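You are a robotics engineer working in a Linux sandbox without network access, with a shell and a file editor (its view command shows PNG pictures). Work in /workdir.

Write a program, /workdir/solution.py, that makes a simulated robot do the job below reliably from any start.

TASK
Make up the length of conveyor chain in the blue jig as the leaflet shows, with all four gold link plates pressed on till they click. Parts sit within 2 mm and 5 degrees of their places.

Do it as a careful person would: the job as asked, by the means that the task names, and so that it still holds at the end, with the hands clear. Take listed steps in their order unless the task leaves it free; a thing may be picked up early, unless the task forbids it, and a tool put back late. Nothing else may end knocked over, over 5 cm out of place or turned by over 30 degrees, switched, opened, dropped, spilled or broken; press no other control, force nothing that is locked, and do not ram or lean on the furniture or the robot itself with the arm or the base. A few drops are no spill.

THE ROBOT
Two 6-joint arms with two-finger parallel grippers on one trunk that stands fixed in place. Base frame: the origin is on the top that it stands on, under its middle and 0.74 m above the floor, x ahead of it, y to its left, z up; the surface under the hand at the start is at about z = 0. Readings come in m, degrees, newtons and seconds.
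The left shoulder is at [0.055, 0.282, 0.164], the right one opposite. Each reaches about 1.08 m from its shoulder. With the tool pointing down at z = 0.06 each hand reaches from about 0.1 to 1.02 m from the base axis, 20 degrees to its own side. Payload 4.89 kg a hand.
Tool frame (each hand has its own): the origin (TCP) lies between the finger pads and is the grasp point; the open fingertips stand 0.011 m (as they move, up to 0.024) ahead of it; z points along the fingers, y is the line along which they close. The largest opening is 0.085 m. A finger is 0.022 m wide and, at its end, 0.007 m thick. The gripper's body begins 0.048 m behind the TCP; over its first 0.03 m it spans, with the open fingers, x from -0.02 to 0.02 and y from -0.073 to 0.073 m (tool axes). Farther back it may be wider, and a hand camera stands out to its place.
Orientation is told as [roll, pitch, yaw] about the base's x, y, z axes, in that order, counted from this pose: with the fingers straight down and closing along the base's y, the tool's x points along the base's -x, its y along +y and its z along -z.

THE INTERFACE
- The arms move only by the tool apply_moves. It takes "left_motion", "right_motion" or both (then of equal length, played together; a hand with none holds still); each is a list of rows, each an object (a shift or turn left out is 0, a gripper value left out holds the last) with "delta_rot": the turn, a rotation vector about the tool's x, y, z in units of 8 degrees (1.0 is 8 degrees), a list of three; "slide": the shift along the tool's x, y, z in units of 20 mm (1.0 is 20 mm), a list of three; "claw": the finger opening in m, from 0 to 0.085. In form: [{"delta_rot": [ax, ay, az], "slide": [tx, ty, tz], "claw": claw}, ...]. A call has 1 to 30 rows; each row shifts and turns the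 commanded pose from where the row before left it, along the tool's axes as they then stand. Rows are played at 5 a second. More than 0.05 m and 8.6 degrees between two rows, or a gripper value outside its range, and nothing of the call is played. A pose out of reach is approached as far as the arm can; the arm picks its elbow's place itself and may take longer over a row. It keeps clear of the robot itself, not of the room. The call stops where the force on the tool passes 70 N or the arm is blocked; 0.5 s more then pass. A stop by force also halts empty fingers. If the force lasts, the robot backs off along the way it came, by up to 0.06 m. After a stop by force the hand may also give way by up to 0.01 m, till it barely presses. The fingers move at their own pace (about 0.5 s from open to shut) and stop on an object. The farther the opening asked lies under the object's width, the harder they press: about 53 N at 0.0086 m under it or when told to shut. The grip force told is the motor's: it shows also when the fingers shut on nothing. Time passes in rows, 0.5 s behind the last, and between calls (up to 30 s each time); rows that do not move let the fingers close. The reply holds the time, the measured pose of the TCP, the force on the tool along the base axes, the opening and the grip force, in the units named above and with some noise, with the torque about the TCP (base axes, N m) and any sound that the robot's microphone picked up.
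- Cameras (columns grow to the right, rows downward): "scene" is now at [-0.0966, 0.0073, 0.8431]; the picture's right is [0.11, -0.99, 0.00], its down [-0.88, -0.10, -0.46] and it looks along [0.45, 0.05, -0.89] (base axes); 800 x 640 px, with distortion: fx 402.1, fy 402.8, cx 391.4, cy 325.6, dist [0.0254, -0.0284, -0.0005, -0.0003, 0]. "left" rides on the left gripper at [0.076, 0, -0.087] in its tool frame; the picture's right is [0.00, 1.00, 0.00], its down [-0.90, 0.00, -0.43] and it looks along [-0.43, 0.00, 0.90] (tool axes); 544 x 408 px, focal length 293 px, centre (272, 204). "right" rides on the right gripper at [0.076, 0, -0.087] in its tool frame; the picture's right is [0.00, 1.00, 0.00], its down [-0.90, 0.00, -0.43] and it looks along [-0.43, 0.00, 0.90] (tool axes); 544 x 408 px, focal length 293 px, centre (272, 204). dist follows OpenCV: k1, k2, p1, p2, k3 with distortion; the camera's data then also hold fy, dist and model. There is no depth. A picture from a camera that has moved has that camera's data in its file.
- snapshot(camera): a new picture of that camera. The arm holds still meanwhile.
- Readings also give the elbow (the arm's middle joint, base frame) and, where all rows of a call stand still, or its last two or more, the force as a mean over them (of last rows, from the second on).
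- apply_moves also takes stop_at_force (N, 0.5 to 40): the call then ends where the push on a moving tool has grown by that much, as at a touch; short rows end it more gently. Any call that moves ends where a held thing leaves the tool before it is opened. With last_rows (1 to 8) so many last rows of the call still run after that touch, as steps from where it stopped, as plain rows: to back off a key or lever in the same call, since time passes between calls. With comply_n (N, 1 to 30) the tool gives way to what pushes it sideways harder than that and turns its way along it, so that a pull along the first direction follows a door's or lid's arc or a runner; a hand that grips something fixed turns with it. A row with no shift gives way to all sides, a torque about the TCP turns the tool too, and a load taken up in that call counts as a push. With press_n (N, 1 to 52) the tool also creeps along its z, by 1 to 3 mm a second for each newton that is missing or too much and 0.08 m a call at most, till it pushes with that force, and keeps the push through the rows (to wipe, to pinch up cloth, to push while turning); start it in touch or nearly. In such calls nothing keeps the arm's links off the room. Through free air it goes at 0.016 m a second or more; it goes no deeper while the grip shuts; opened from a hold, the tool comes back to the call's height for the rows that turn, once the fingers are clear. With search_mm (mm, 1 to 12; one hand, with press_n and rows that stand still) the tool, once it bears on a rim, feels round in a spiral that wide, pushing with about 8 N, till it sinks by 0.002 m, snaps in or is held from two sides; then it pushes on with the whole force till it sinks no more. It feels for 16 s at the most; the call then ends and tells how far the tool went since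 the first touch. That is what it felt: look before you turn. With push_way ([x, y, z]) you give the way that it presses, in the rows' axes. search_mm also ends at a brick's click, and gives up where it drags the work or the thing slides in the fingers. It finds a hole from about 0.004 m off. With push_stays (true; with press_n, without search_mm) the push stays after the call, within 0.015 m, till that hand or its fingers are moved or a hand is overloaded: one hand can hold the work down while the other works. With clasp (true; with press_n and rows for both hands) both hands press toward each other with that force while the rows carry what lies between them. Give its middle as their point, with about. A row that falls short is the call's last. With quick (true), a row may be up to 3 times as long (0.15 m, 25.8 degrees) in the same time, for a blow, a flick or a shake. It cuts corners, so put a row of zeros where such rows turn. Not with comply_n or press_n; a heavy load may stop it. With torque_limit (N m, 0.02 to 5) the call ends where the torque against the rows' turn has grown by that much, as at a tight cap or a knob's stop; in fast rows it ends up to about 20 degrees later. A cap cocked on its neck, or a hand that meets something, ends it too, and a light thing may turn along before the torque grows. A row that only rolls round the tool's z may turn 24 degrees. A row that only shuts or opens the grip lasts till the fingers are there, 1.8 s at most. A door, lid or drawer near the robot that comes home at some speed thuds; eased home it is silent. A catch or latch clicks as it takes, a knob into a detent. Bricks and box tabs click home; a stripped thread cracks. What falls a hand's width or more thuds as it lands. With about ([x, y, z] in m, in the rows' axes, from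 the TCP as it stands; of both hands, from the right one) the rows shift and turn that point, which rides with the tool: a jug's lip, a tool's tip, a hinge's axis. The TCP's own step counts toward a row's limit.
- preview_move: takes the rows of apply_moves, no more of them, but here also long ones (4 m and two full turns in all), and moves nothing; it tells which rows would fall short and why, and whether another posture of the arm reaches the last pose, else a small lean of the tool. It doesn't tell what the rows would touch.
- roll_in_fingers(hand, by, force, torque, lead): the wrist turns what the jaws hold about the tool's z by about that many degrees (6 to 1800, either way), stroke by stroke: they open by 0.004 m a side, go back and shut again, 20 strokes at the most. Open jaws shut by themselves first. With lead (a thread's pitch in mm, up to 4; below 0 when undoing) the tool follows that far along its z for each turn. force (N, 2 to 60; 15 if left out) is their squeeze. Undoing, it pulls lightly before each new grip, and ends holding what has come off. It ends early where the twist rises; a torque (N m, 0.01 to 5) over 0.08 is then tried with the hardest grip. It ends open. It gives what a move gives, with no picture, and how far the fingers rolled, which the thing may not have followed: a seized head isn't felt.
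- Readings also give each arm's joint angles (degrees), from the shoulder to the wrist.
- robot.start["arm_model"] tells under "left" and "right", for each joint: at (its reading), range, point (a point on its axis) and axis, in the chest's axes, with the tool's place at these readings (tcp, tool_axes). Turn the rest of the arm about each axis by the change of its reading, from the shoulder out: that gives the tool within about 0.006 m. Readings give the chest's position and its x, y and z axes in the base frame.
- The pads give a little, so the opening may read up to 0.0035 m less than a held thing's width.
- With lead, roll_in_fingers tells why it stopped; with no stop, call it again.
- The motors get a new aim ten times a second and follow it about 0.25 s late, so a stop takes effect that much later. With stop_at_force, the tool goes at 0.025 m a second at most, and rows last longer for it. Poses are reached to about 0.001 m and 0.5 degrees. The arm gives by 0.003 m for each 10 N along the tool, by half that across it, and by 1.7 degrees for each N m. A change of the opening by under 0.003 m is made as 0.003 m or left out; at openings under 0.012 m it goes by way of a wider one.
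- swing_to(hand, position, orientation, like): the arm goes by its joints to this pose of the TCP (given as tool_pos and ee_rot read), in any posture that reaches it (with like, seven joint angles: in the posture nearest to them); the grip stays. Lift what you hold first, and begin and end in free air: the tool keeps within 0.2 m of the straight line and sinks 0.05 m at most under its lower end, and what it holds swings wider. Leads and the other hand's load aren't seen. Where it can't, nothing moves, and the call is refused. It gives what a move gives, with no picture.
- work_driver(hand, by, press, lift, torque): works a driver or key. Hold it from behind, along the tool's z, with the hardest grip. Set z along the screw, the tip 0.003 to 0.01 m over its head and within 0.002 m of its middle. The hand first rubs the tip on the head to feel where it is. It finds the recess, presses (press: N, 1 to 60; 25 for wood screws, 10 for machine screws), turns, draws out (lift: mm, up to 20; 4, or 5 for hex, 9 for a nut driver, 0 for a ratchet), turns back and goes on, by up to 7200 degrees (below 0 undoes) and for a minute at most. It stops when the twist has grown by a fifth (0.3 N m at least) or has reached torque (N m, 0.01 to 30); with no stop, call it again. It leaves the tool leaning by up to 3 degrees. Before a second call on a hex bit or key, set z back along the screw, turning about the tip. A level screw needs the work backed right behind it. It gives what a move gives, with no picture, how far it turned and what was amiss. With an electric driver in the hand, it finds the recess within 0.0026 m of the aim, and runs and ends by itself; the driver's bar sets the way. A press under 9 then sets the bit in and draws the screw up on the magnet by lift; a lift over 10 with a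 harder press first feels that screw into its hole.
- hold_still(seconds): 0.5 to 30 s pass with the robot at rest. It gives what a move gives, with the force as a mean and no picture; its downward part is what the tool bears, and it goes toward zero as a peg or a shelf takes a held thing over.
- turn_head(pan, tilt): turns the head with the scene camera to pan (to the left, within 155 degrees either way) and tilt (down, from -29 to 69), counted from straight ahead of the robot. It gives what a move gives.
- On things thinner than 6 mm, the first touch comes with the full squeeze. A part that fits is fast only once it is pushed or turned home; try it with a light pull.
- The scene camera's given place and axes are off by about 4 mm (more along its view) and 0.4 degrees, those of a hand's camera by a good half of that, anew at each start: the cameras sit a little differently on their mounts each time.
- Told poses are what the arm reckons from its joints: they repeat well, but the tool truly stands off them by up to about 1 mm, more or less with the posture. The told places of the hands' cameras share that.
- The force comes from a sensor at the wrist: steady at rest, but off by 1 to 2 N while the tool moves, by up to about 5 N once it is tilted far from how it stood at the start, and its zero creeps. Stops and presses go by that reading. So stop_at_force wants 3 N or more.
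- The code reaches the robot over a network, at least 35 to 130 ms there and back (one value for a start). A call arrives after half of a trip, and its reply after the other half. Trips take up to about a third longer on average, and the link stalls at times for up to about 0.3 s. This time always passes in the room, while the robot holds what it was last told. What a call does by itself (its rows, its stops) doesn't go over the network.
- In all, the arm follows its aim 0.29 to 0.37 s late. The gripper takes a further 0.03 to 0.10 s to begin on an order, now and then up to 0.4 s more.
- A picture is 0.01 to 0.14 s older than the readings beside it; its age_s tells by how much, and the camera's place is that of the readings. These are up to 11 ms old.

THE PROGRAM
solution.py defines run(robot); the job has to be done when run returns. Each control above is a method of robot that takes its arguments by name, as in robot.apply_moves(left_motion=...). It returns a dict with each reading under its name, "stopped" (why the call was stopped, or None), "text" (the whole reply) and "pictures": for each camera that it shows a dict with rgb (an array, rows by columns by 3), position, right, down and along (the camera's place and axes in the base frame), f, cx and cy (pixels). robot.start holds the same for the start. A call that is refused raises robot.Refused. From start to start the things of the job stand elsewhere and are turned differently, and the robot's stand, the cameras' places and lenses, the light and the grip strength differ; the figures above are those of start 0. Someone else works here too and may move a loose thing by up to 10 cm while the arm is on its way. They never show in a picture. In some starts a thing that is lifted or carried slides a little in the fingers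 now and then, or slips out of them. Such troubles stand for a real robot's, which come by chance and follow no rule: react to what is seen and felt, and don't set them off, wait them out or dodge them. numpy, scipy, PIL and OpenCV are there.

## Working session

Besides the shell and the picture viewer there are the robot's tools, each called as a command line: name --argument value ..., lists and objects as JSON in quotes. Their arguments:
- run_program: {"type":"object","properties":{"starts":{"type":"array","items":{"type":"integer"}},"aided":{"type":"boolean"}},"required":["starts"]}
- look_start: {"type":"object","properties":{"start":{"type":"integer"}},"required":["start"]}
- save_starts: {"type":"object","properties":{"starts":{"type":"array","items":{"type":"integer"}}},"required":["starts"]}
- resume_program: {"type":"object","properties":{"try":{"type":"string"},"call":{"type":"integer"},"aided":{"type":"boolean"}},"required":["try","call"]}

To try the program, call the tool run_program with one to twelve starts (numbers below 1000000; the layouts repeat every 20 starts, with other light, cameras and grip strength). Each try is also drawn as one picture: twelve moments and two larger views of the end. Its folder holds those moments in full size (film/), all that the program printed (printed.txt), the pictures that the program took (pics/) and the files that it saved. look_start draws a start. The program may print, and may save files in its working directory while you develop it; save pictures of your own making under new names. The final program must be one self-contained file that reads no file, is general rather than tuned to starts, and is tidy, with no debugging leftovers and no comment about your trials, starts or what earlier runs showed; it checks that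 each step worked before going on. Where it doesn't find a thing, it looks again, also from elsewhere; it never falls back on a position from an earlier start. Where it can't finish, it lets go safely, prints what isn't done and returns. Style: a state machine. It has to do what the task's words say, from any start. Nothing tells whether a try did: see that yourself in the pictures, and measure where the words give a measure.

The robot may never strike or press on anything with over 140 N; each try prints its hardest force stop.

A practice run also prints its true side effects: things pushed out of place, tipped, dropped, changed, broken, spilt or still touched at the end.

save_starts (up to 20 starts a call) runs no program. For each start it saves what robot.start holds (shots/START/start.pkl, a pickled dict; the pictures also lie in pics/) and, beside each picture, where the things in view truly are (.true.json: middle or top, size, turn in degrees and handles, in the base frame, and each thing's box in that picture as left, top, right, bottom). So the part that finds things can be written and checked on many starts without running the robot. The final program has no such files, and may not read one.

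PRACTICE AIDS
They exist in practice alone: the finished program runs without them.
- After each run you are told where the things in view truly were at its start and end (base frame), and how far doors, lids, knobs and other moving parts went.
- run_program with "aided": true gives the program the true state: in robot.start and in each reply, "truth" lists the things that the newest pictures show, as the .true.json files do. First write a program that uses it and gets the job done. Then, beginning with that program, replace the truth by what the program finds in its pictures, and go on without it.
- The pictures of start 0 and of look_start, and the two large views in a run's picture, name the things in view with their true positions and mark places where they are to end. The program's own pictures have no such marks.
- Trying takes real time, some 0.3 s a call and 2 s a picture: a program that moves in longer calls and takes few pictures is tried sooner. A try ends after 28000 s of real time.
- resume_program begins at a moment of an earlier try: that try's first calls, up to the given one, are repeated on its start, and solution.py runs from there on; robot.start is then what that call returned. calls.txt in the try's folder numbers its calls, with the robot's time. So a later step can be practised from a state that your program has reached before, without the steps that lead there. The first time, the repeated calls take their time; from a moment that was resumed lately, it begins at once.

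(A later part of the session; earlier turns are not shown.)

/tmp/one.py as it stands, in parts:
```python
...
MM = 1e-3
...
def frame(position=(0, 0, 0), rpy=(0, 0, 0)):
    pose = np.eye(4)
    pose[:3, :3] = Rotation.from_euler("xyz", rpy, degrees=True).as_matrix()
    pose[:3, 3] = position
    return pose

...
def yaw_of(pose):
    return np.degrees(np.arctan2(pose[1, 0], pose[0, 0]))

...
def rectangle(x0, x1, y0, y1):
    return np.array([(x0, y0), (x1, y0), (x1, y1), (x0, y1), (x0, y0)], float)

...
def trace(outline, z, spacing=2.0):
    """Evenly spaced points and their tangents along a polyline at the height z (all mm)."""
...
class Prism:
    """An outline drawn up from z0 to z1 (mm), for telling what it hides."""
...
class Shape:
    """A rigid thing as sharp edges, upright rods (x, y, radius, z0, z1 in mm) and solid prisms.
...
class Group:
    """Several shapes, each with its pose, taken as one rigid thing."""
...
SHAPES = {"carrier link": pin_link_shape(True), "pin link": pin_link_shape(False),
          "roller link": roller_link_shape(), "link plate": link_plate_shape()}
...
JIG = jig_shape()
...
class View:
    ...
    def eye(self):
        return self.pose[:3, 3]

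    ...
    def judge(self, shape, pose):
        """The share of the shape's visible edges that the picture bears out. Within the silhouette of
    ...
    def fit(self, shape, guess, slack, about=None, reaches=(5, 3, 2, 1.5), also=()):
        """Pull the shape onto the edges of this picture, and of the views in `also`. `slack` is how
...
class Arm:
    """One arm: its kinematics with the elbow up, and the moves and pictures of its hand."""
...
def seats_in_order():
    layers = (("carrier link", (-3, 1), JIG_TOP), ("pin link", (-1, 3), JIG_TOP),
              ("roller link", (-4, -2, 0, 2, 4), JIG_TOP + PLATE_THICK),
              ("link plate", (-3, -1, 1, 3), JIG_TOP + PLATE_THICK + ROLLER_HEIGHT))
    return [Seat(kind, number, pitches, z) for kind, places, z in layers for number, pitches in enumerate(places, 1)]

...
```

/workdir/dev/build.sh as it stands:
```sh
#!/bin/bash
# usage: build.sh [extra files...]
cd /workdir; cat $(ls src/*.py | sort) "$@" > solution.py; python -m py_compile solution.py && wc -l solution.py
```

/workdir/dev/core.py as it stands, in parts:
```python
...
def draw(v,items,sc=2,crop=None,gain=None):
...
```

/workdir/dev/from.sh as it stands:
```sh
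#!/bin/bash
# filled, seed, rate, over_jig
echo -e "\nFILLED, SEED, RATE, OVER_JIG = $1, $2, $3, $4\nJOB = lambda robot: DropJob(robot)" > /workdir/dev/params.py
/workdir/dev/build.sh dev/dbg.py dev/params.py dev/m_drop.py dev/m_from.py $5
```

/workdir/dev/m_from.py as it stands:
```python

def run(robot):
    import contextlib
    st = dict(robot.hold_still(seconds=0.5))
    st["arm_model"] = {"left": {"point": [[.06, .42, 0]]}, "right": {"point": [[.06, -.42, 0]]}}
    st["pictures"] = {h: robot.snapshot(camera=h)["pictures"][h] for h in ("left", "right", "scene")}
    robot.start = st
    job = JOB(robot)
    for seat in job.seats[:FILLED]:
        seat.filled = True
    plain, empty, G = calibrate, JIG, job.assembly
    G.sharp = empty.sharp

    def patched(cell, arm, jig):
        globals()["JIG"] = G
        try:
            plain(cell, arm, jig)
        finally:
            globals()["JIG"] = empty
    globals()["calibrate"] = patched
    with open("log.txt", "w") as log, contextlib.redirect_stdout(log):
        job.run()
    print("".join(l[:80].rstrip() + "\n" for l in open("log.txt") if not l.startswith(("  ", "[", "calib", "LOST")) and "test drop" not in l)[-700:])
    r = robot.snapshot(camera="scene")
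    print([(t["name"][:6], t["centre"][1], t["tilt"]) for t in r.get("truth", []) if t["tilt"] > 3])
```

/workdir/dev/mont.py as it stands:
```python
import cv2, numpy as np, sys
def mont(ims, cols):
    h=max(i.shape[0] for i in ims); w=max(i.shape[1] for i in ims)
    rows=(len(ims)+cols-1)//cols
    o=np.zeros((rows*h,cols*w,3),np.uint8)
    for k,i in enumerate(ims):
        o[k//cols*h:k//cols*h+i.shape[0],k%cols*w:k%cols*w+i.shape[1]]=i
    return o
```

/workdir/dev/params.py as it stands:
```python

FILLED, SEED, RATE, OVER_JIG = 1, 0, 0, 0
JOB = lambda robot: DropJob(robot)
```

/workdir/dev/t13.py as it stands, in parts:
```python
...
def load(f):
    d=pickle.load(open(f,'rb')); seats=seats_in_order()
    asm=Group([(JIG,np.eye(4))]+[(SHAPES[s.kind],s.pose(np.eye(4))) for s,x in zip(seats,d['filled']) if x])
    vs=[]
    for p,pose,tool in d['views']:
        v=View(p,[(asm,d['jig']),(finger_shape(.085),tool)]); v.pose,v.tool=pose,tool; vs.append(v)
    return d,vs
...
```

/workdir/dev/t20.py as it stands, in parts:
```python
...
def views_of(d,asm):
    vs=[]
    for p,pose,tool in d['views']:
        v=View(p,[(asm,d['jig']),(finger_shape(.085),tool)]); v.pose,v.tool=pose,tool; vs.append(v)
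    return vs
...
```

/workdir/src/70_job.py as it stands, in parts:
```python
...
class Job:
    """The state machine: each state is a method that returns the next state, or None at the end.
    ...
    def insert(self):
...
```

run_program --starts '[300,301,302,303,304,305,306,307,308,309,310,311]'

```text
start 300: the program ran to its end; ended at 703 s after 448 calls; force stops 0; side effects: none; picture: runs/049_start300/film.png
truly, at the start (base frame, m): roller link middle [0.195, 0.066, 0.014], turned 16.0 degrees; roller link middle [0.217, 0.149, 0.014], turned -173.0 degrees; roller link middle [0.615, 0.288, 0.014], turned 36.0 degrees; roller link middle [0.253, 0.268, 0.014], turned -24.0 degrees; roller link middle [0.347, 0.426, 0.014], turned 41.0 degrees; carrier link middle [0.433, -0.18, 0.02], turned -48.0 degrees; pin link middle [0.118, -0.201, 0.02], turned 69.0 degrees; carrier link middle [0.259, -0.345, 0.02], turned 175.0 degrees; pin link middle [0.185, -0.052, 0.02], turned -65.0 degrees; link plate middle [0.491, 0.15, 0.016], turned -3.0 degrees; link plate middle [0.489, 0.092, 0.016], turned -3.0 degrees; link plate middle [0.486, 0.034, 0.016], turned -3.0 degrees; link plate middle [0.483, -0.024, 0.016], turned -3.0 degrees; leaflet middle [0.677, -0.07, 0.133], turned -92.0 degrees; plate rest middle [0.487, 0.063, 0.007], turned -93.0 degrees
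truly, at the end (base frame, m): roller link middle [0.31, 0.104, 0.03], turned 90.0 degrees; roller link middle [0.31, 0.167, 0.03], turned -90.0 degrees; roller link middle [0.31, -0.023, 0.03], turned 90.0 degrees; roller link middle [0.311, 0.041, 0.03], turned -90.0 degrees; roller link middle [0.31, -0.087, 0.03], turned 90.0 degrees; carrier link middle [0.333, 0.136, 0.032], turned -90.0 degrees; pin link middle [0.311, -0.055, 0.032], turned 90.0 degrees; carrier link middle [0.333, 0.009, 0.032], turned -91.0 degrees; pin link middle [0.311, 0.072, 0.032], turned -90.0 degrees; link plate middle [0.311, -0.055, 0.047], turned 90.0 degrees; link plate middle [0.311, 0.136, 0.047], turned 90.0 degrees; link plate middle [0.311, 0.072, 0.047], turned 90.0 degrees; link plate middle [0.31, 0.009, 0.047], turned 90.0 degrees
roller link 1: stopped in row 5 (left hand): the held thing left the tool; the commanded pose is now the measured one
The chain is made up, with all four plates clicked on.

start 301: the program ran to its end; ended at 960 s after 573 calls; force stops 0; side effects: none; picture: runs/049_start301/film.png
truly, at the start (base frame, m): roller link middle [0.37, 0.408, 0.014], turned 118.0 degrees; roller link middle [0.167, 0.185, 0.014], turned 86.0 degrees; roller link middle [0.172, 0.081, 0.014], turned 139.0 degrees; roller link middle [0.057, 0.242, 0.014], turned -32.0 degrees; roller link middle [0.475, 0.146, 0.014], turned 179.0 degrees; carrier link middle [0.224, -0.318, 0.02], turned -155.0 degrees; pin link middle [0.189, -0.061, 0.02], turned 101.0 degrees; carrier link middle [0.36, -0.378, 0.02], turned -86.0 degrees; pin link middle [0.445, -0.237, 0.02], turned -102.0 degrees; link plate middle [0.456, 0.064,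 0.016], turned 7.0 degrees; link plate middle [0.464, 0.007, 0.016], turned 7.0 degrees; link plate middle [0.471, -0.051, 0.016], turned 7.0 degrees; link plate middle [0.478, -0.108, 0.016], turned 7.0 degrees; plate rest middle [0.467, -0.022, 0.007], turned -83.0 degrees; leaflet middle [0.695, 0.122, 0.133], turned -85.0 degrees
truly, at the end (base frame, m): roller link middle [0.31, -0.087, 0.03], turned 89.0 degrees; roller link middle [0.31, 0.167, 0.03], turned 90.0 degrees; roller link middle [0.31, 0.103, 0.03], turned 90.0 degrees; roller link middle [0.31, -0.023, 0.03], turned -89.0 degrees; roller link middle [0.31, 0.04, 0.03], turned 90.0 degrees; carrier link middle [0.333, 0.135, 0.032], turned -90.0 degrees; pin link middle [0.31, 0.072, 0.032], turned 90.0 degrees; carrier link middle [0.333, 0.008, 0.032], turned -90.0 degrees; pin link middle [0.31, -0.055, 0.032], turned -90.0 degrees; link plate middle [0.31, 0.135, 0.047], turned 90.0 degrees; link plate middle [0.31, 0.072, 0.047], turned 90.0 degrees; link plate middle [0.31, 0.008, 0.047], turned 90.0 degrees; link plate middle [0.31, -0.055, 0.047], turned 90.0 degrees
link plate 4: stopped in row 6 (right hand): the held thing left the tool; the commanded pose is now the measured one
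link plate 4: the fingers met something on the way down
link plate 4: the fingers stopped short of it
link plate 4: the fingers stopped short of it
link plate 4: the fingers did not get hold of it
link plate 4: set down, to be taken anew
The chain is made up, with all four plates clicked on.

start 302: the program ran to its end; ended at 716 s after 430 calls; force stops 0; side effects: none; picture: runs/049_start302/film.png
truly, at the start (base frame, m): roller link middle [0.524, 0.293, 0.014], turned -9.0 degrees; roller link middle [0.144, -0.082, 0.014], turned 171.0 degrees; roller link middle [0.238, 0.055, 0.014], turned 126.0 degrees; roller link middle [0.314, 0.3, 0.014], turned 158.0 degrees; roller link middle [0.488, 0.169, 0.014], turned 61.0 degrees; carrier link middle [0.375, -0.268, 0.02], turned 94.0 degrees; pin link middle [0.459, -0.299, 0.02], turned 86.0 degrees; carrier link middle [0.322, -0.401, 0.02], turned 60.0 degrees; pin link middle [0.244, -0.132, 0.02], turned 77.0 degrees; link plate middle [0.443, 0.04, 0.016], turned 2.0 degrees; link plate middle [0.445, -0.018, 0.016], turned 2.0 degrees; link plate middle [0.447, -0.076, 0.016], turned 2.0 degrees; link plate middle [0.449, -0.134, 0.016], turned 2.0 degrees; leaflet middle [0.647, -0.054, 0.133], turned -92.0 degrees; plate rest middle [0.446, -0.047, 0.007], turned -88.0 degrees
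truly, at the end (base frame, m): roller link middle [0.31, -0.187, 0.03], turned -91.0 degrees; roller link middle [0.31, 0.003, 0.03], turned -90.0 degrees; roller link middle [0.31, 0.067, 0.03], turned 90.0 degrees; roller link middle [0.31, -0.123, 0.03], turned 90.0 degrees; roller link middle [0.31, -0.06, 0.03], turned 89.0 degrees; carrier link middle [0.333, 0.035, 0.032], turned -90.0 degrees; pin link middle [0.311, -0.155, 0.032], turned 90.0 degrees; carrier link middle [0.333, -0.091, 0.032], turned -90.0 degrees; pin link middle [0.31, -0.028, 0.032], turned 91.0 degrees; link plate middle [0.31, 0.035, 0.047], turned 90.0 degrees; link plate middle [0.31, -0.028, 0.047], turned 91.0 degrees; link plate middle [0.31, -0.091, 0.047], turned 90.0 degrees; link plate middle [0.311, -0.155, 0.047], turned 90.0 degrees
The chain is made up, with all four plates clicked on.

start 303: the program ran to its end; ended at 745 s after 438 calls; force stops 0; side effects: none; picture: runs/049_start303/film.png
truly, at the start (base frame, m): roller link middle [0.265, 0.327, 0.014], turned 100.0 degrees; roller link middle [0.357, 0.274, 0.014], turned 31.0 degrees; roller link middle [0.308, 0.198, 0.014], turned -177.0 degrees; roller link middle [0.217, 0.003, 0.014], turned -162.0 degrees; roller link middle [0.451, 0.219, 0.014], turned 51.0 degrees; carrier link middle [0.508, -0.455, 0.02], turned 42.0 degrees; pin link middle [0.172, -0.284, 0.02], turned -62.0 degrees; carrier link middle [0.299, -0.318, 0.02], turned -137.0 degrees; pin link middle [0.419, -0.369, 0.02], turned 176.0 degrees; link plate middle [0.451, 0.127, 0.016], turned 8.0 degrees; link plate middle [0.459, 0.07, 0.016], turned 8.0 degrees; link plate middle [0.467, 0.012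, 0.016], turned 8.0 degrees; link plate middle [0.474, -0.045, 0.016], turned 8.0 degrees; leaflet middle [0.662, -0.024, 0.133], turned -99.0 degrees; plate rest middle [0.463, 0.041, 0.007], turned -82.0 degrees
truly, at the end (base frame, m): roller link middle [0.31, -0.187, 0.03], turned 89.0 degrees; roller link middle [0.311, -0.124, 0.03], turned -90.0 degrees; roller link middle [0.31, 0.004, 0.03], turned 91.0 degrees; roller link middle [0.31, 0.067, 0.03], turned -90.0 degrees; roller link middle [0.31, -0.06, 0.03], turned -91.0 degrees; carrier link middle [0.333, -0.092, 0.032], turned -90.0 degrees; pin link middle [0.311, -0.028, 0.032], turned -90.0 degrees; carrier link middle [0.333, 0.035, 0.032], turned -90.0 degrees; pin link middle [0.311, -0.155, 0.032], turned -90.0 degrees; link plate middle [0.311, -0.155, 0.047], turned 90.0 degrees; link plate middle [0.31, 0.035, 0.047], turned 90.0 degrees; link plate middle [0.311, -0.028, 0.047], turned 90.0 degrees; link plate middle [0.31, -0.091, 0.047], turned 90.0 degrees
The chain is made up, with all four plates clicked on.

start 304: the program ran to its end; ended at 788 s after 485 calls; force stops 0; side effects: none; picture: runs/049_start304/film.png
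truly, at the start (base frame, m): roller link middle [0.265, 0.568, 0.014], turned -62.0 degrees; roller link middle [0.336, 0.469, 0.014], turned 83.0 degrees; roller link middle [0.333, 0.395, 0.014], turned -25.0 degrees; roller link middle [0.096, 0.191, 0.014], turned 26.0 degrees; carrier link middle [0.342, -0.247, 0.02], turned 106.0 degrees; pin link middle [0.081, -0.137, 0.02], turned -27.0 degrees; carrier link middle [0.242, -0.139, 0.02], turned 113.0 degrees; pin link middle [0.093, -0.042, 0.02], turned 75.0 degrees; link plate middle [0.438, 0.257, 0.016], turned -5.0 degrees; link plate middle [0.433, 0.2, 0.016], turned -5.0 degrees; link plate middle [0.427, 0.142, 0.016], turned -5.0 degrees; link plate middle [0.422, 0.084, 0.016], turned -5.0 degrees; leaflet middle [0.594, 0.241, 0.133], turned -91.0 degrees
truly, at the end (base frame, m): roller link middle [0.26, 0.013, 0.03], turned 88.0 degrees; roller link middle [0.26, 0.077, 0.03], turned -90.0 degrees; roller link middle [0.261, 0.14, 0.03], turned -90.0 degrees; roller link middle [0.26, 0.267, 0.03], turned 90.0 degrees; roller link middle [0.261, 0.204, 0.03], turned 90.0 degrees; carrier link middle [0.283, 0.108, 0.032], turned -90.0 degrees; pin link middle [0.261, 0.172, 0.032], turned -90.0 degrees; carrier link middle [0.283, 0.236, 0.032], turned -90.0 degrees; pin link middle [0.261, 0.045, 0.032], turned 90.0 degrees; link plate middle [0.261, 0.044, 0.047], turned -90.0 degrees; link plate middle [0.261, 0.236, 0.047], turned -90.0 degrees; link plate middle [0.261, 0.172, 0.047], turned -90.0 degrees; link plate middle [0.26, 0.108, 0.047], turned -90.0 degrees
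carrier link 2: stopped in row 5 (right hand): the held thing left the tool; the commanded pose is now the measured one
roller link 3: stopped in row 16 (right hand): the held thing left the tool; the commanded pose is now the measured one
The chain is made up, with all four plates clicked on.

start 305: the program ran to its end; ended at 769 s after 457 calls; force stops 0; side effects: none; picture: runs/049_start305/film.png
truly, at the start (base frame, m): roller link middle [0.24, 0.053, 0.014], turned 128.0 degrees; roller link middle [0.21, 0.187, 0.014], turned -152.0 degrees; roller link middle [0.473, 0.255, 0.014], turned -148.0 degrees; roller link middle [0.148, 0.253, 0.014], turned 13.0 degrees; roller link middle [0.388, 0.488, 0.014], turned -87.0 degrees; carrier link middle [0.364, -0.254, 0.02], turned -168.0 degrees; pin link middle [0.202, -0.307, 0.02], turned 122.0 degrees; carrier link middle [0.297, -0.466, 0.02], turned 133.0 degrees; pin link middle [0.207, -0.081, 0.02], turned -28.0 degrees; link plate middle [0.479, 0.162, 0.016], turned -11.0 degrees; link plate middle [0.468, 0.105, 0.016], turned -11.0 degrees; link plate middle [0.458, 0.048, 0.016], turned -11.0 degrees; link plate middle [0.447, -0.009, 0.016], turned -11.0 degrees; leaflet middle [0.667, 0.052, 0.133], turned -88.0 degrees; plate rest middle [0.463, 0.077, 0.007], turned -101.0 degrees
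truly, at the end (base frame, m): roller link middle [0.31, 0.103, 0.03], turned 89.0 degrees; roller link middle [0.31, 0.167, 0.03], turned -89.0 degrees; roller link middle [0.31, -0.024, 0.03], turned -91.0 degrees; roller link middle [0.31, 0.039, 0.03], turned 89.0 degrees; roller link middle [0.31, -0.087, 0.03], turned 90.0 degrees; carrier link middle [0.333, 0.135, 0.032], turned -90.0 degrees; pin link middle [0.31, -0.056, 0.032], turned 90.0 degrees; carrier link middle [0.333, 0.008, 0.032], turned -90.0 degrees; pin link middle [0.311, 0.071, 0.032], turned -90.0 degrees; link plate middle [0.31, -0.056, 0.047], turned -90.0 degrees; link plate middle [0.311, 0.135, 0.047], turned -90.0 degrees; link plate middle [0.311, 0.071, 0.047], turned -90.0 degrees; link plate middle [0.31, 0.008, 0.047], turned -90.0 degrees
roller link 2: it does not lie where it seemed to
The chain is made up, with all four plates clicked on.

start 306: the program ran to its end; ended at 718 s after 459 calls; force stops 0; side effects: none; picture: runs/049_start306/film.png
truly, at the start (base frame, m): roller link middle [0.415, 0.251, 0.014], turned 5.0 degrees; roller link middle [0.317, 0.293, 0.014], turned -26.0 degrees; roller link middle [0.602, 0.339, 0.014], turned 35.0 degrees; roller link middle [0.279, 0.493, 0.014], turned -149.0 degrees; roller link middle [0.464, 0.364, 0.014], turned 135.0 degrees; carrier link middle [0.191, 0.049, 0.02], turned -31.0 degrees; pin link middle [0.411, -0.329, 0.02], turned -95.0 degrees; carrier link middle [0.438, -0.21, 0.02], turned -62.0 degrees; pin link middle [0.375, -0.429, 0.02], turned -156.0 degrees; link plate middle [0.502, 0.081, 0.016], turned -8.0 degrees; link plate middle [0.495, 0.023, 0.016],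 turned -8.0 degrees; link plate middle [0.487, -0.034, 0.016], turned -8.0 degrees; link plate middle [0.479, -0.092, 0.016], turned -8.0 degrees; leaflet middle [0.671, -0.009, 0.133], turned -94.0 degrees; plate rest middle [0.491, -0.006, 0.007], turned -98.0 degrees
truly, at the end (base frame, m): roller link middle [0.31, 0.104, 0.03], turned 90.0 degrees; roller link middle [0.31, 0.167, 0.03], turned 90.0 degrees; roller link middle [0.31, -0.024, 0.03], turned -89.0 degrees; roller link middle [0.31, -0.087, 0.03], turned 89.0 degrees; roller link middle [0.31, 0.04, 0.03], turned 89.0 degrees; carrier link middle [0.333, 0.135, 0.032], turned -90.0 degrees; pin link middle [0.31, 0.072, 0.032], turned -90.0 degrees; carrier link middle [0.333, 0.008, 0.032], turned -90.0 degrees; pin link middle [0.311, -0.056, 0.032], turned -90.0 degrees; link plate middle [0.31, 0.135, 0.047], turned -90.0 degrees; link plate middle [0.31, 0.072, 0.047], turned -90.0 degrees; link plate middle [0.31, 0.008, 0.047], turned -90.0 degrees; link plate middle [0.311, -0.056, 0.047], turned -90.0 degrees
carrier link 2: stopped in row 4 (right hand): the held thing left the tool; the commanded pose is now the measured one
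roller link 5: it did not go in
The chain is made up, with all four plates clicked on.

start 307: the program ran to its end; ended at 751 s after 441 calls; force stops 0; side effects: none; picture: runs/049_start307/film.png
truly, at the start (base frame, m): roller link middle [0.369, 0.454, 0.014], turned -90.0 degrees; roller link middle [0.137, 0.167, 0.014], turned -9.0 degrees; roller link middle [0.357, 0.298, 0.014], turned -122.0 degrees; roller link middle [0.186, 0.245, 0.014], turned 70.0 degrees; roller link middle [0.418, 0.311, 0.014], turned -105.0 degrees; carrier link middle [0.188, -0.038, 0.02], turned 155.0 degrees; pin link middle [0.417, -0.278, 0.02], turned -161.0 degrees; carrier link middle [0.287, -0.222, 0.02], turned 155.0 degrees; pin link middle [0.416, -0.419, 0.02], turned -155.0 degrees; link plate middle [0.479, 0.199, 0.016], turned -1.0 degrees; link plate middle [0.478, 0.141, 0.016], turned -1.0 degrees; link plate middle [0.478, 0.083, 0.016], turned -1.0 degrees; link plate middle [0.477, 0.025, 0.016], turned -1.0 degrees; leaflet middle [0.646, 0.114, 0.133], turned -85.0 degrees; plate rest middle [0.478, 0.112, 0.007], turned -91.0 degrees
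truly, at the end (base frame, m): roller link middle [0.31, -0.087, 0.03], turned 89.0 degrees; roller link middle [0.31, 0.103, 0.03], turned -90.0 degrees; roller link middle [0.31, 0.167, 0.03], turned -90.0 degrees; roller link middle [0.31, 0.04, 0.03], turned 89.0 degrees; roller link middle [0.31, -0.023, 0.03], turned -89.0 degrees; carrier link middle [0.333, 0.135, 0.032], turned -90.0 degrees; pin link middle [0.31, 0.071, 0.032], turned -90.0 degrees; carrier link middle [0.333, 0.008, 0.032], turned -90.0 degrees; pin link middle [0.311, -0.056, 0.032], turned -90.0 degrees; link plate middle [0.311, -0.056, 0.047], turned -90.0 degrees; link plate middle [0.31, 0.135, 0.047], turned -90.0 degrees; link plate middle [0.31, 0.071, 0.047], turned -90.0 degrees; link plate middle [0.31, 0.008, 0.047], turned -90.0 degrees
carrier link 1: it does not lie where it seemed to
The chain is made up, with all four plates clicked on.

start 308: the program ran to its end; ended at 738 s after 443 calls; force stops 0; side effects: none; picture: runs/049_start308/film.png
truly, at the start (base frame, m): roller link middle [0.432, 0.191, 0.014], turned -26.0 degrees; roller link middle [0.181, 0.079, 0.014], turned 152.0 degrees; roller link middle [0.555, 0.383, 0.014], turned -144.0 degrees; roller link middle [0.079, 0.195, 0.014], turned -92.0 degrees; roller link middle [0.25, 0.364, 0.014], turned -45.0 degrees; carrier link middle [0.404, -0.202, 0.02], turned -65.0 degrees; pin link middle [0.392, -0.321, 0.02], turned 108.0 degrees; carrier link middle [0.204, -0.228, 0.02], turned 133.0 degrees; pin link middle [0.264, -0.309, 0.02], turned 170.0 degrees; link plate middle [0.491, 0.063, 0.016], turned -14.0 degrees; link plate middle [0.477, 0.007, 0.016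], turned -14.0 degrees; link plate middle [0.462, -0.05, 0.016], turned -14.0 degrees; link plate middle [0.448, -0.106, 0.016], turned -14.0 degrees; leaflet middle [0.675, 0.028, 0.133], turned -90.0 degrees; plate rest middle [0.469, -0.021, 0.007], turned -104.0 degrees
truly, at the end (base frame, m): roller link middle [0.31, 0.167, 0.03], turned -90.0 degrees; roller link middle [0.311, 0.103, 0.03], turned 90.0 degrees; roller link middle [0.31, -0.087, 0.03], turned 89.0 degrees; roller link middle [0.31, 0.04, 0.03], turned -90.0 degrees; roller link middle [0.311, -0.024, 0.03], turned -90.0 degrees; carrier link middle [0.333, 0.135, 0.032], turned -90.0 degrees; pin link middle [0.31, -0.056, 0.032], turned 90.0 degrees; carrier link middle [0.333, 0.008, 0.032], turned -90.0 degrees; pin link middle [0.311, 0.071, 0.032], turned -90.0 degrees; link plate middle [0.311, 0.135, 0.047], turned -90.0 degrees; link plate middle [0.311, 0.071, 0.047], turned -90.0 degrees; link plate middle [0.311, 0.008, 0.047], turned -90.0 degrees; link plate middle [0.31, -0.056, 0.047], turned -90.0 degrees
pin link 1: it does not lie where it seemed to
The chain is made up, with all four plates clicked on.

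start 309: the program ran to its end; ended at 678 s after 436 calls; force stops 0; side effects: none; picture: runs/049_start309/film.png
truly, at the start (base frame, m): roller link middle [0.19, 0.142, 0.014], turned -61.0 degrees; roller link middle [0.505, 0.333, 0.014], turned 38.0 degrees; roller link middle [0.146, 0.27, 0.014], turned -143.0 degrees; roller link middle [0.481, 0.159, 0.014], turned -146.0 degrees; roller link middle [0.345, 0.37, 0.014], turned 108.0 degrees; carrier link middle [0.214, -0.346, 0.02], turned 106.0 degrees; pin link middle [0.402, -0.249, 0.02], turned 102.0 degrees; carrier link middle [0.208, 0.023, 0.02], turned 75.0 degrees; pin link middle [0.294, -0.246, 0.02], turned -145.0 degrees; link plate middle [0.475, 0.072, 0.016], turned 3.0 degrees; link plate middle [0.478, 0.014, 0.016], turned 3.0 degrees; link plate middle [0.481, -0.044, 0.016], turned 3.0 degrees; link plate middle [0.484, -0.102, 0.016], turned 3.0 degrees; leaflet middle [0.665, -0.033, 0.133], turned -92.0 degrees; plate rest middle [0.479, -0.015, 0.007], turned -87.0 degrees
truly, at the end (base frame, m): roller link middle [0.31, 0.167, 0.03], turned -90.0 degrees; roller link middle [0.31, -0.087, 0.03], turned 89.0 degrees; roller link middle [0.31, 0.04, 0.03], turned -90.0 degrees; roller link middle [0.31, 0.104, 0.03], turned -89.0 degrees; roller link middle [0.31, -0.023, 0.03], turned 91.0 degrees; carrier link middle [0.333, 0.008, 0.032], turned -91.0 degrees; pin link middle [0.311, -0.055, 0.032], turned 90.0 degrees; carrier link middle [0.333, 0.136, 0.032], turned -90.0 degrees; pin link middle [0.31, 0.072, 0.032], turned -90.0 degrees; link plate middle [0.31, 0.136, 0.047], turned 90.0 degrees; link plate middle [0.31, 0.072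, 0.047], turned 90.0 degrees; link plate middle [0.31, 0.008, 0.047], turned 90.0 degrees; link plate middle [0.311, -0.055, 0.047], turned 90.0 degrees
The chain is made up, with all four plates clicked on.

start 310: the program ran to its end; ended at 755 s after 455 calls; force stops 0; side effects: none; picture: runs/049_start310/film.png
truly, at the start (base frame, m): roller link middle [0.058, 0.139, 0.014], turned -113.0 degrees; roller link middle [0.368, 0.204, 0.014], turned 64.0 degrees; roller link middle [0.572, 0.238, 0.014], turned 97.0 degrees; roller link middle [0.438, 0.232, 0.014], turned 42.0 degrees; roller link middle [0.123, 0.208, 0.014], turned 116.0 degrees; carrier link middle [0.147, -0.242, 0.02], turned 12.0 degrees; pin link middle [0.37, -0.207, 0.02], turned 104.0 degrees; carrier link middle [0.335, -0.331, 0.02], turned 170.0 degrees; link plate middle [0.438, 0.043, 0.016], turned 0.0 degrees; link plate middle [0.438, -0.015, 0.016], turned 0.0 degrees; link plate middle [0.438, -0.073, 0.016], turned 0.0 degrees; link plate middle [0.437, -0.131, 0.016], turned 0.0 degrees; leaflet middle [0.643, -0.058, 0.133], turned -86.0 degrees; plate rest middle [0.438, -0.044, 0.007], turned -90.0 degrees
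truly, at the end (base frame, m): roller link middle [0.26, -0.01, 0.03], turned -91.0 degrees; roller link middle [0.26, 0.117, 0.03], turned 89.0 degrees; roller link middle [0.26, -0.137, 0.03], turned 89.0 degrees; roller link middle [0.26, -0.074, 0.03], turned 91.0 degrees; roller link middle [0.259, 0.054, 0.03], turned 90.0 degrees; carrier link middle [0.283, 0.086, 0.032], turned -90.0 degrees; pin link middle [0.26, 0.022, 0.032], turned 90.0 degrees; carrier link middle [0.282, -0.042, 0.032], turned -90.0 degrees; pin link middle [0.261, -0.105, 0.032], turned -90.0 degrees; link plate middle [0.26, 0.086, 0.047], turned 90.0 degrees; link plate middle [0.26, 0.022, 0.047], turned 90.0 degrees; link plate middle [0.26, -0.042, 0.047], turned 90.0 degrees; link plate middle [0.261, -0.105, 0.047], turned 90.0 degrees
carrier link 2: it is no longer where it was
The chain is made up, with all four plates clicked on.

start 311: the program ran to its end; ended at 735 s after 448 calls; force stops 0; side effects: none; picture: runs/049_start311/film.png
truly, at the start (base frame, m): roller link middle [0.284, 0.181, 0.014], turned 64.0 degrees; roller link middle [0.13, -0.039, 0.014], turned -137.0 degrees; roller link middle [0.443, 0.074, 0.014], turned 127.0 degrees; roller link middle [0.09, 0.145, 0.014], turned -16.0 degrees; roller link middle [0.324, 0.339, 0.014], turned -46.0 degrees; carrier link middle [0.145, -0.219, 0.02], turned -105.0 degrees; pin link middle [0.291, -0.499, 0.02], turned -87.0 degrees; carrier link middle [0.376, -0.274, 0.02], turned 95.0 degrees; pin link middle [0.436, -0.377, 0.02], turned 118.0 degrees; link plate middle [0.442, -0.022, 0.016], turned -5.0 degrees; link plate middle [0.437, -0.079, 0.016], turned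 -5.0 degrees; link plate middle [0.432, -0.137, 0.016], turned -5.0 degrees; link plate middle [0.427, -0.195, 0.016], turned -5.0 degrees; leaflet middle [0.638, -0.02, 0.133], turned -84.0 degrees; plate rest middle [0.435, -0.108, 0.007], turned -95.0 degrees
truly, at the end (base frame, m): roller link middle [0.26, 0.067, 0.03], turned 90.0 degrees; roller link middle [0.26, 0.003, 0.03], turned -90.0 degrees; roller link middle [0.261, -0.061, 0.03], turned 90.0 degrees; roller link middle [0.261, -0.124, 0.03], turned -90.0 degrees; roller link middle [0.26, -0.187, 0.03], turned -91.0 degrees; carrier link middle [0.283, 0.035, 0.032], turned -90.0 degrees; pin link middle [0.261, -0.156, 0.032], turned -90.0 degrees; carrier link middle [0.283, -0.092, 0.032], turned -90.0 degrees; pin link middle [0.26, -0.029, 0.032], turned 90.0 degrees; link plate middle [0.261, 0.035, 0.047], turned -90.0 degrees; link plate middle [0.26, -0.029, 0.047], turned -90.0 degrees; link plate middle [0.261, -0.092, 0.047], turned -90.0 degrees; link plate middle [0.261, -0.156, 0.047], turned -90.0 degrees
roller link 4: it does not lie where it seemed to
The chain is made up, with all four plates clicked on.
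```

```bash
cd /workdir; ls runs/049_start301/pics | grep png | tail -32 | tr '\n' ' '; python - <<'E'
import cv2,glob,sys
sys.path.insert(0,'dev')
from mont import mont
fs=[f for f in sorted(glob.glob('runs/049_start301/pics/*.png')) if 'scene' not in f][-16:-4]
ims=[]
for f in fs:
    im=cv2.imread(f)[::-1,::-1]; im=(255*(im/255.)**.7).astype('uint8'); im=cv2.resize(im,None,fx=.7,fy=.7,interpolation=cv2.INTER_AREA)
    cv2.putText(im,f.split('/')[-1][:-4],(5,18),0,.6,(0,255,255),2); ims.append(im)
cv2.imwrite('dev/a.png',mont(ims,4))
E
```

```text
307_right.png 318_right.png 328_right.png 331_right.png 334_right.png 344_right.png 369_right.png 373_right.png 383_right.png 407_right.png 410_right.png 421_right.png 443_right.png 446_right.png 464_scene.png 468_right.png 471_right.png 484_scene.png 488_right.png 491_right.png 506_scene.png 511_left.png 520_right.png 534_scene.png 538_right.png 541_right.png 555_scene.png 560_left.png 567_right.png 586_right.png 589_right.png 599_right.png 
```

View /workdir/dev/a.png

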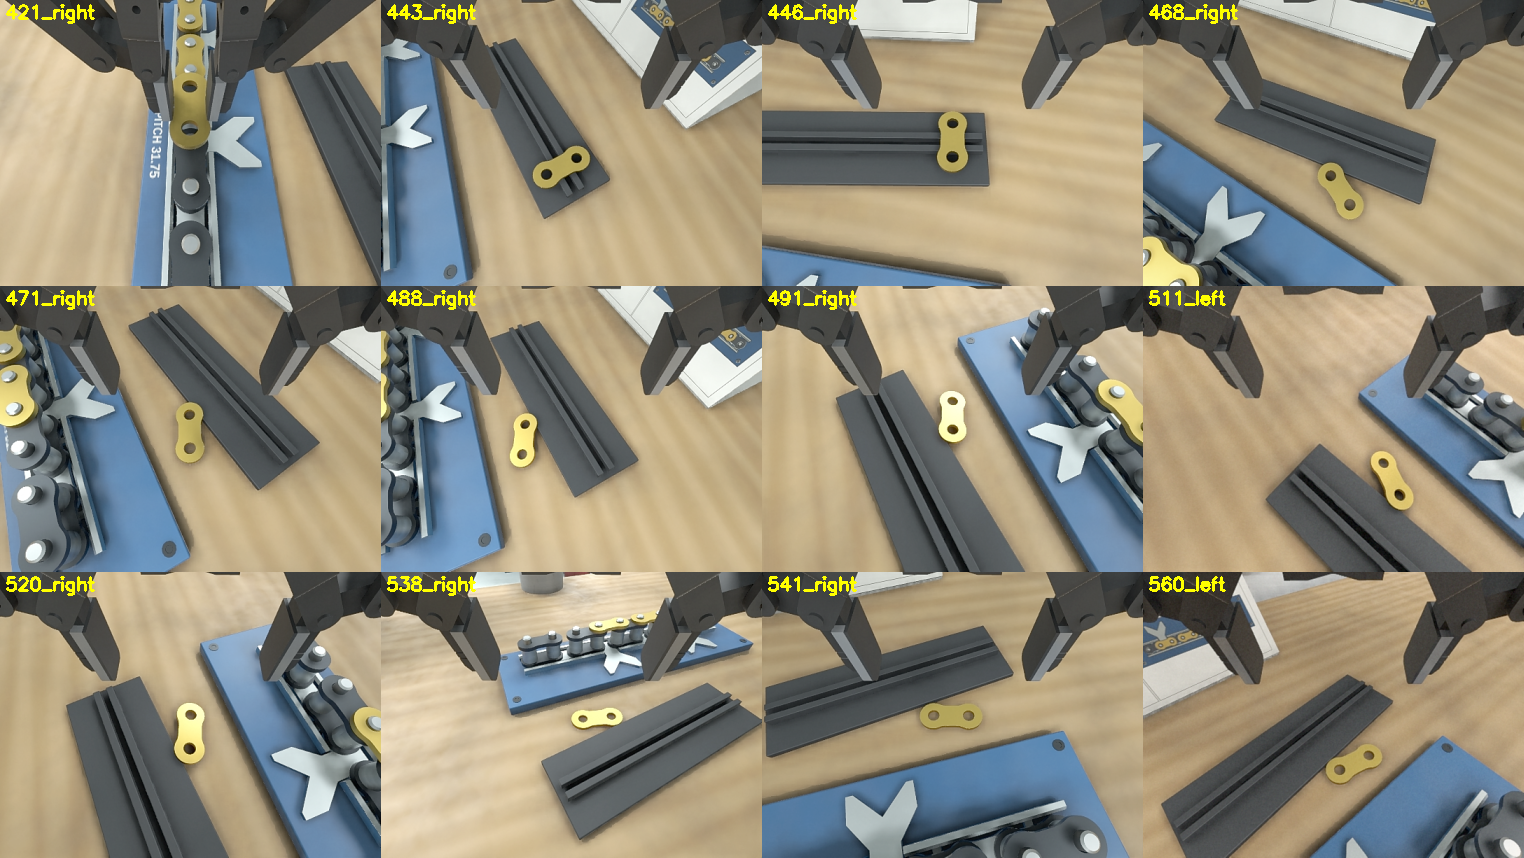

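```bash
cd /workdir; export OMP_NUM_THREADS=1 OPENBLAS_NUM_THREADS=1; cat > dev/t41.py <<'E'
exec(open('/workdir/dev/t20.py').read().split("if __name__=='__main__':\n  for f in")[0])
vs=[]
for n in (80,88):
    d=pickle.load(open(f'runs/048_start200/s{n:03d}.pkl','rb')); seats=seats_in_order()
    asm=Group([(JIG,np.eye(4))]+[(SHAPES[s.kind],s.pose(np.eye(4))) for s,x in zip(seats,d['filled']) if x])
    vs+=views_of(d,asm)
def rest(h,yi,yo,L):
    base=rectangle(-115,115,-36,36); ribs=[rectangle(-L,L,a,b) for a,b in ((yi,yo),(-yo,-yi))]
    return Shape([trace(base,h,3),trace(base,0,3)]+[trace(r,14,3) for r in ribs],(),[Prism(base,0,h)]+[Prism(r,h,14) for r in ribs])
P=frame((.487,.063,d['jig'][2,3]),(0,0,-93))
def sc(p):
    S=rest(*p); f=vs[0].fit(S,P,(2,2,.5,.2,.2,1),also=vs[1:]); return np.mean([v.judge(S,f.pose).score for v in vs]),f.pose
p=[4,4,8,112]; best=sc(p)[0]
for rnd in range(3):
    for i in range(4):
        for dv in (-3,-2,-1,-.5,.5,1,2,3):
            q=list(p); q[i]+=dv
            if q[1]>=q[2]-1 or q[0]<=.5 or q[1]<.5: continue
            s=sc(q)[0]
            if s>best: best,b=s,q; p2=q
        p=list(globals().get('p2',p))
    print(p,best)
s,pose=sc(p); print(pose[:3,3],yaw_of(pose))
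cv2.imwrite('dev/a.png',mont([draw(v,[(rest(*p),pose)],1.4) if 0 else draw(v,[(rest(*p),pose)],2,420) for v in (vs[0],vs[1])],2))
E
python dev/t41.py
```

```text
[4.5, 3.5, 10, 111.5] 0.4954264505802056
[5.0, 3.0, 9, 111.5] 0.5386560015679687
[5.5, 3.0, 9, 111.0] 0.5634949933787882
[ 0.49  0.06 -0.  ] -92.55475086550881
```

View /workdir/dev/a.png

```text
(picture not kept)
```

```bash
cd /workdir; export OMP_NUM_THREADS=1 OPENBLAS_NUM_THREADS=1; sed -i 's/^p=\[4,4,8,112\]/p=[5.5,3,9,111]/; s/^cv2.imwrite.*/cv2.imwrite("dev\/a.png",mont([draw(v,[(rest(*p),pose)],3,200) for v in (vs[0],vs[1])],2))/' dev/t41.py; python dev/t41.py
```

```text
[5.5, 3, 9, 109] 0.5647489307022922
[5.5, 3, 9, 109] 0.5647489307022922
[5.5, 3, 9, 109] 0.5647489307022922
[ 0.49  0.06 -0.  ] -92.55567373645393
```

View /workdir/dev/a.png

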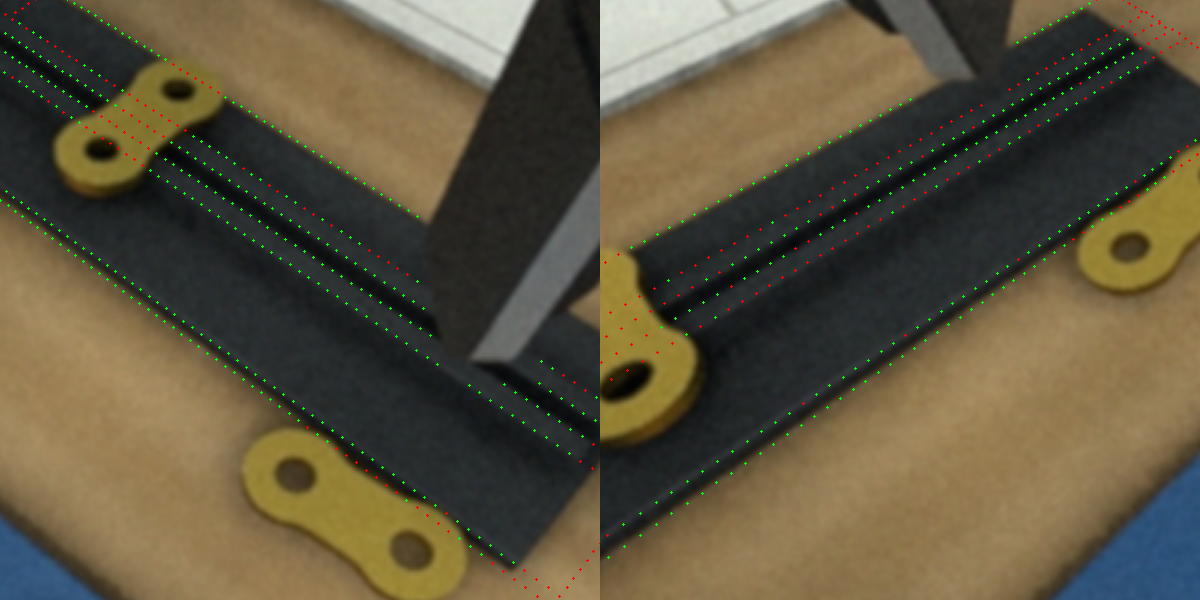

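```bash
cd /workdir; for r in 048_start200 045_start200 046_start1 046_start6 046_start12; do echo $r; awk '/locate link plate 1/{f=1} f' runs/$r/log.txt | grep "locate score\|gripped" | cut -c1-110 | head -10; done
```

```text
048_start200
  #69 locate score 0.98 n 116 at [491.56 149.9   14.12] yaw 177.4 tilt 0.0 
  gripped 0.0216 60.4 [ 0.33 -0.12  0.2   0.01  0.01 -0.25]
  #73 locate score 0.97 n 116 at [486.21  34.07  14.07] yaw -2.5 tilt 0.0 
  gripped 0.0216 65.4 [-1.02  0.21  0.16 -0.09 -0.39  0.09]
  #77 locate score 0.97 n 116 at [483.78 -15.72  14.12] yaw -2.6 tilt 0.0 
  gripped 0.0216 65.9 [ 0.03  0.29 -0.05 -0.09  0.    0.13]
  #79 locate score 0.27 n 116 at [411.79   3.02  13.92] yaw 28.5 tilt 0.0 
  #82 locate score 0.26 n 39 at [306.38  89.2   13.38] yaw 144.7 tilt 0.0 
  #85 locate score 0.96 n 116 at [435.05  -2.77  -0.04] yaw 92.1 tilt 0.0 
  #87 locate score 0.21 n 116 at [406.5   -0.51  13.94] yaw 0.2 tilt 0.0 
045_start200
  #69 locate score 0.98 n 116 at [491.37 150.2   14.  ] yaw -2.7 tilt 0.0 
  gripped 0.0216 65.9 [-0.65 -0.47  0.2  -0.01  0.11 -0.04]
  #77 locate score 0.98 n 116 at [488.84  92.49  14.02] yaw -2.7 tilt 0.0 
  gripped 0.0216 65.8 [ 0.44  0.69  0.22  0.   -0.09 -0.14]
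  #81 locate score 0.98 n 116 at [483.46 -24.15  13.98] yaw 177.3 tilt 0.0 
  gripped 0.0216 65.6 [-0.74  0.07 -0.15 -0.3   0.01  0.01]
  #85 locate score 0.98 n 116 at [486.93  41.81  14.08] yaw -2.6 tilt 0.0 
  gripped 0.0216 65.5 [-0.36  0.57 -0.11  0.01  0.12  0.22]
046_start1
  #71 locate score 0.98 n 116 at [456.42  64.86  14.  ] yaw 7.4 tilt 0.0 
  gripped 0.0216 35.7 [-0.42 -0.6   0.33 -0.01  0.   -0.13]
  #75 locate score 0.98 n 116 at [463.82   7.    14.01] yaw 7.4 tilt 0.0 
  gripped 0.0216 37.7 [-0.16 -0.04  0.18 -0.   -0.2   0.17]
  #77 locate score 0.93 n 116 at [ 371.27 -127.16   13.64] yaw 81.7 tilt 0.0 
  gripped 0.0216 37.8 [ 0.05  0.19 -0.2  -0.08  0.15  0.18]
  #83 locate score 0.98 n 116 at [470.69 -48.2   14.03] yaw 7.2 tilt 0.0 
  gripped 0.0216 37.9 [-0.67  0.21  0.22 -0.   -0.2   0.26]
  #87 locate score 0.98 n 116 at [ 478.26 -105.3    14.09] yaw 7.4 tilt 0.0 
  gripped 0.0221 37.9 [ 0.66  0.52  0.16  0.01  0.01 -0.06]
046_start6
  #84 locate score 0.97 n 116 at [502.45  80.46  14.03] yaw -7.7 tilt 0.0 
  gripped 0.022 46.1 [-0.37 -0.24  0.16 -0.01 -0.2   0.06]
  #88 locate score 0.97 n 116 at [495.89  31.47  14.05] yaw -7.7 tilt 0.0 
  gripped 0.022 45.9 [ 0.38  0.04 -0.13  0.1   0.1  -0.15]
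  #92 locate score 0.97 n 116 at [487.54 -34.25  14.1 ] yaw 172.4 tilt 0.0 
  gripped 0.0216 45.8 [-0.53 -0.72  0.16 -0.01 -0.09  0.02]
  #96 locate score 0.97 n 116 at [480.03 -91.1   14.14] yaw -7.5 tilt 0.0 
  gripped 0.0216 46.0 [-0.28 -0.09 -0.11  0.09  0.1   0.05]
046_start12
  #88 locate score 0.97 n 116 at [446.63   7.29  14.06] yaw -177.5 tilt 0.0 
  gripped 0.0216 46.4 [ 0.1  -0.39 -0.27  0.09 -0.1  -0.01]
  #92 locate score 0.98 n 116 at [449.69 -57.51  13.94] yaw -177.6 tilt 0.0 
  gripped 0.0216 46.9 [-0.42  0.78 -0.31 -0.   -0.28 -0.12]
  #96 locate score 0.98 n 116 at [ 453.21 -123.66   14.04] yaw 2.5 tilt 0.0 
  gripped 0.0216 46.6 [-0.63  0.39 -0.01  0.1  -0.1  -0.08]
  #98 locate score 0.66 n 109 at [ 334.96 -108.96   13.9 ] yaw 99.9 tilt 0.0 
  #102 locate score 0.85 n 116 at [ 355.74 -108.66   14.21] yaw 97.8 tilt 0.0 
  gripped 0.022 46.7 [-0.37 -0.26 -0.18 -0.19 -0.21  0.09]
  #108 locate score 0.98 n 116 at [ 455.77 -183.69   14.02] yaw -177.5 tilt 0.0 
```

```bash
cd /workdir; ls runs/049_start309/pics | grep png | tail -18 | tr '\n' ' '; cat > dev/m_trace.py <<'E'

_play = Arm.play
TRACE = [False]
def play(self, rows, **o):
    out = _play(self, rows, **o)
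    if TRACE[0]:
        t = [x for x in self.robot.snapshot(camera=self.hand).get("truth", []) if x["name"] == "plate rest"]
        print("  T", len(rows), [r.get("claw") for r in rows if "claw" in r], self.pose[:3, 3] / MM, self.opening, self.force, t and (t[0]["centre"], t[0]["yaw"]))
    return out
Arm.play = play
_pick = Job.pick
def pick(self):
    TRACE[0] = self.seat.kind == "link plate"
    try:
        return _pick(self)
    finally:
        TRACE[0] = False
Job.pick = pick
E
dev/from.sh 9 0 0 0 dev/m_trace.py; grep -n snapshot runs/049_start309/calls.txt | tail -16 | tr '\n' ' '
```

```text
292_right.png 302_right.png 305_right.png 308_right.png 319_right.png 328_right.png 331_right.png 335_right.png 345_right.png 368_right.png 371_right.png 382_right.png 406_right.png 409_right.png 419_right.png 442_right.png 445_right.png 456_right.png 2101 solution.py
268:268 440.2 s snapshot 271:271 443.7 s snapshot 281:281 459.1 s snapshot 290:290 474.3 s snapshot 293:293 477.2 s snapshot 296:296 480.8 s snapshot 306:306 496.0 s snapshot 328:328 524.4 s snapshot 331:331 527.8 s snapshot 341:341 543.2 s snapshot 364:364 572.4 s snapshot 367:367 576.0 s snapshot 377:377 591.3 s snapshot 399:399 618.5 s snapshot 402:402 621.9 s snapshot 412:412 637.2 s snapshot 
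```

resume_program --try "049_start309" --call 290 --aided true

```text
start 309: the program ran to its end; ended at 877 s after 242 calls; force stops 0; side effects: none; picture: runs/050_start309/film.png
truly, at the start (base frame, m): roller link middle [0.19, 0.142, 0.014], turned -61.0 degrees; roller link middle [0.505, 0.333, 0.014], turned 38.0 degrees; roller link middle [0.146, 0.27, 0.014], turned -143.0 degrees; roller link middle [0.481, 0.159, 0.014], turned -146.0 degrees; roller link middle [0.345, 0.37, 0.014], turned 108.0 degrees; carrier link middle [0.214, -0.346, 0.02], turned 106.0 degrees; pin link middle [0.402, -0.249, 0.02], turned 102.0 degrees; carrier link middle [0.208, 0.023, 0.02], turned 75.0 degrees; pin link middle [0.294, -0.246, 0.02], turned -145.0 degrees; link plate middle [0.475, 0.072, 0.016], turned 3.0 degrees; link plate middle [0.478, 0.014, 0.016], turned 3.0 degrees; link plate middle [0.481, -0.044, 0.016], turned 3.0 degrees; link plate middle [0.484, -0.102, 0.016], turned 3.0 degrees; leaflet middle [0.665, -0.033, 0.133], turned -92.0 degrees; plate rest middle [0.479, -0.015, 0.007], turned -87.0 degrees
truly, at the end (base frame, m): roller link middle [0.31, 0.167, 0.03], turned -90.0 degrees; roller link middle [0.31, -0.087, 0.03], turned 89.0 degrees; roller link middle [0.31, 0.04, 0.03], turned -90.0 degrees; roller link middle [0.31, 0.103, 0.03], turned -90.0 degrees; roller link middle [0.31, -0.023, 0.03], turned 91.0 degrees; carrier link middle [0.333, 0.008, 0.032], turned -90.0 degrees; pin link middle [0.311, -0.055, 0.032], turned 90.0 degrees; carrier link middle [0.333, 0.135, 0.032], turned -90.0 degrees; pin link middle [0.31, 0.071, 0.032], turned -90.0 degrees; link plate middle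 [0.31, 0.135, 0.047], turned -90.0 degrees; link plate middle [0.31, 0.072, 0.047], turned 90.0 degrees; link plate middle [0.31, 0.008, 0.047], turned 90.0 degrees; link plate middle [0.311, -0.055, 0.047], turned 90.0 degrees
The chain is made up, with all four plates clicked on.

[]
```

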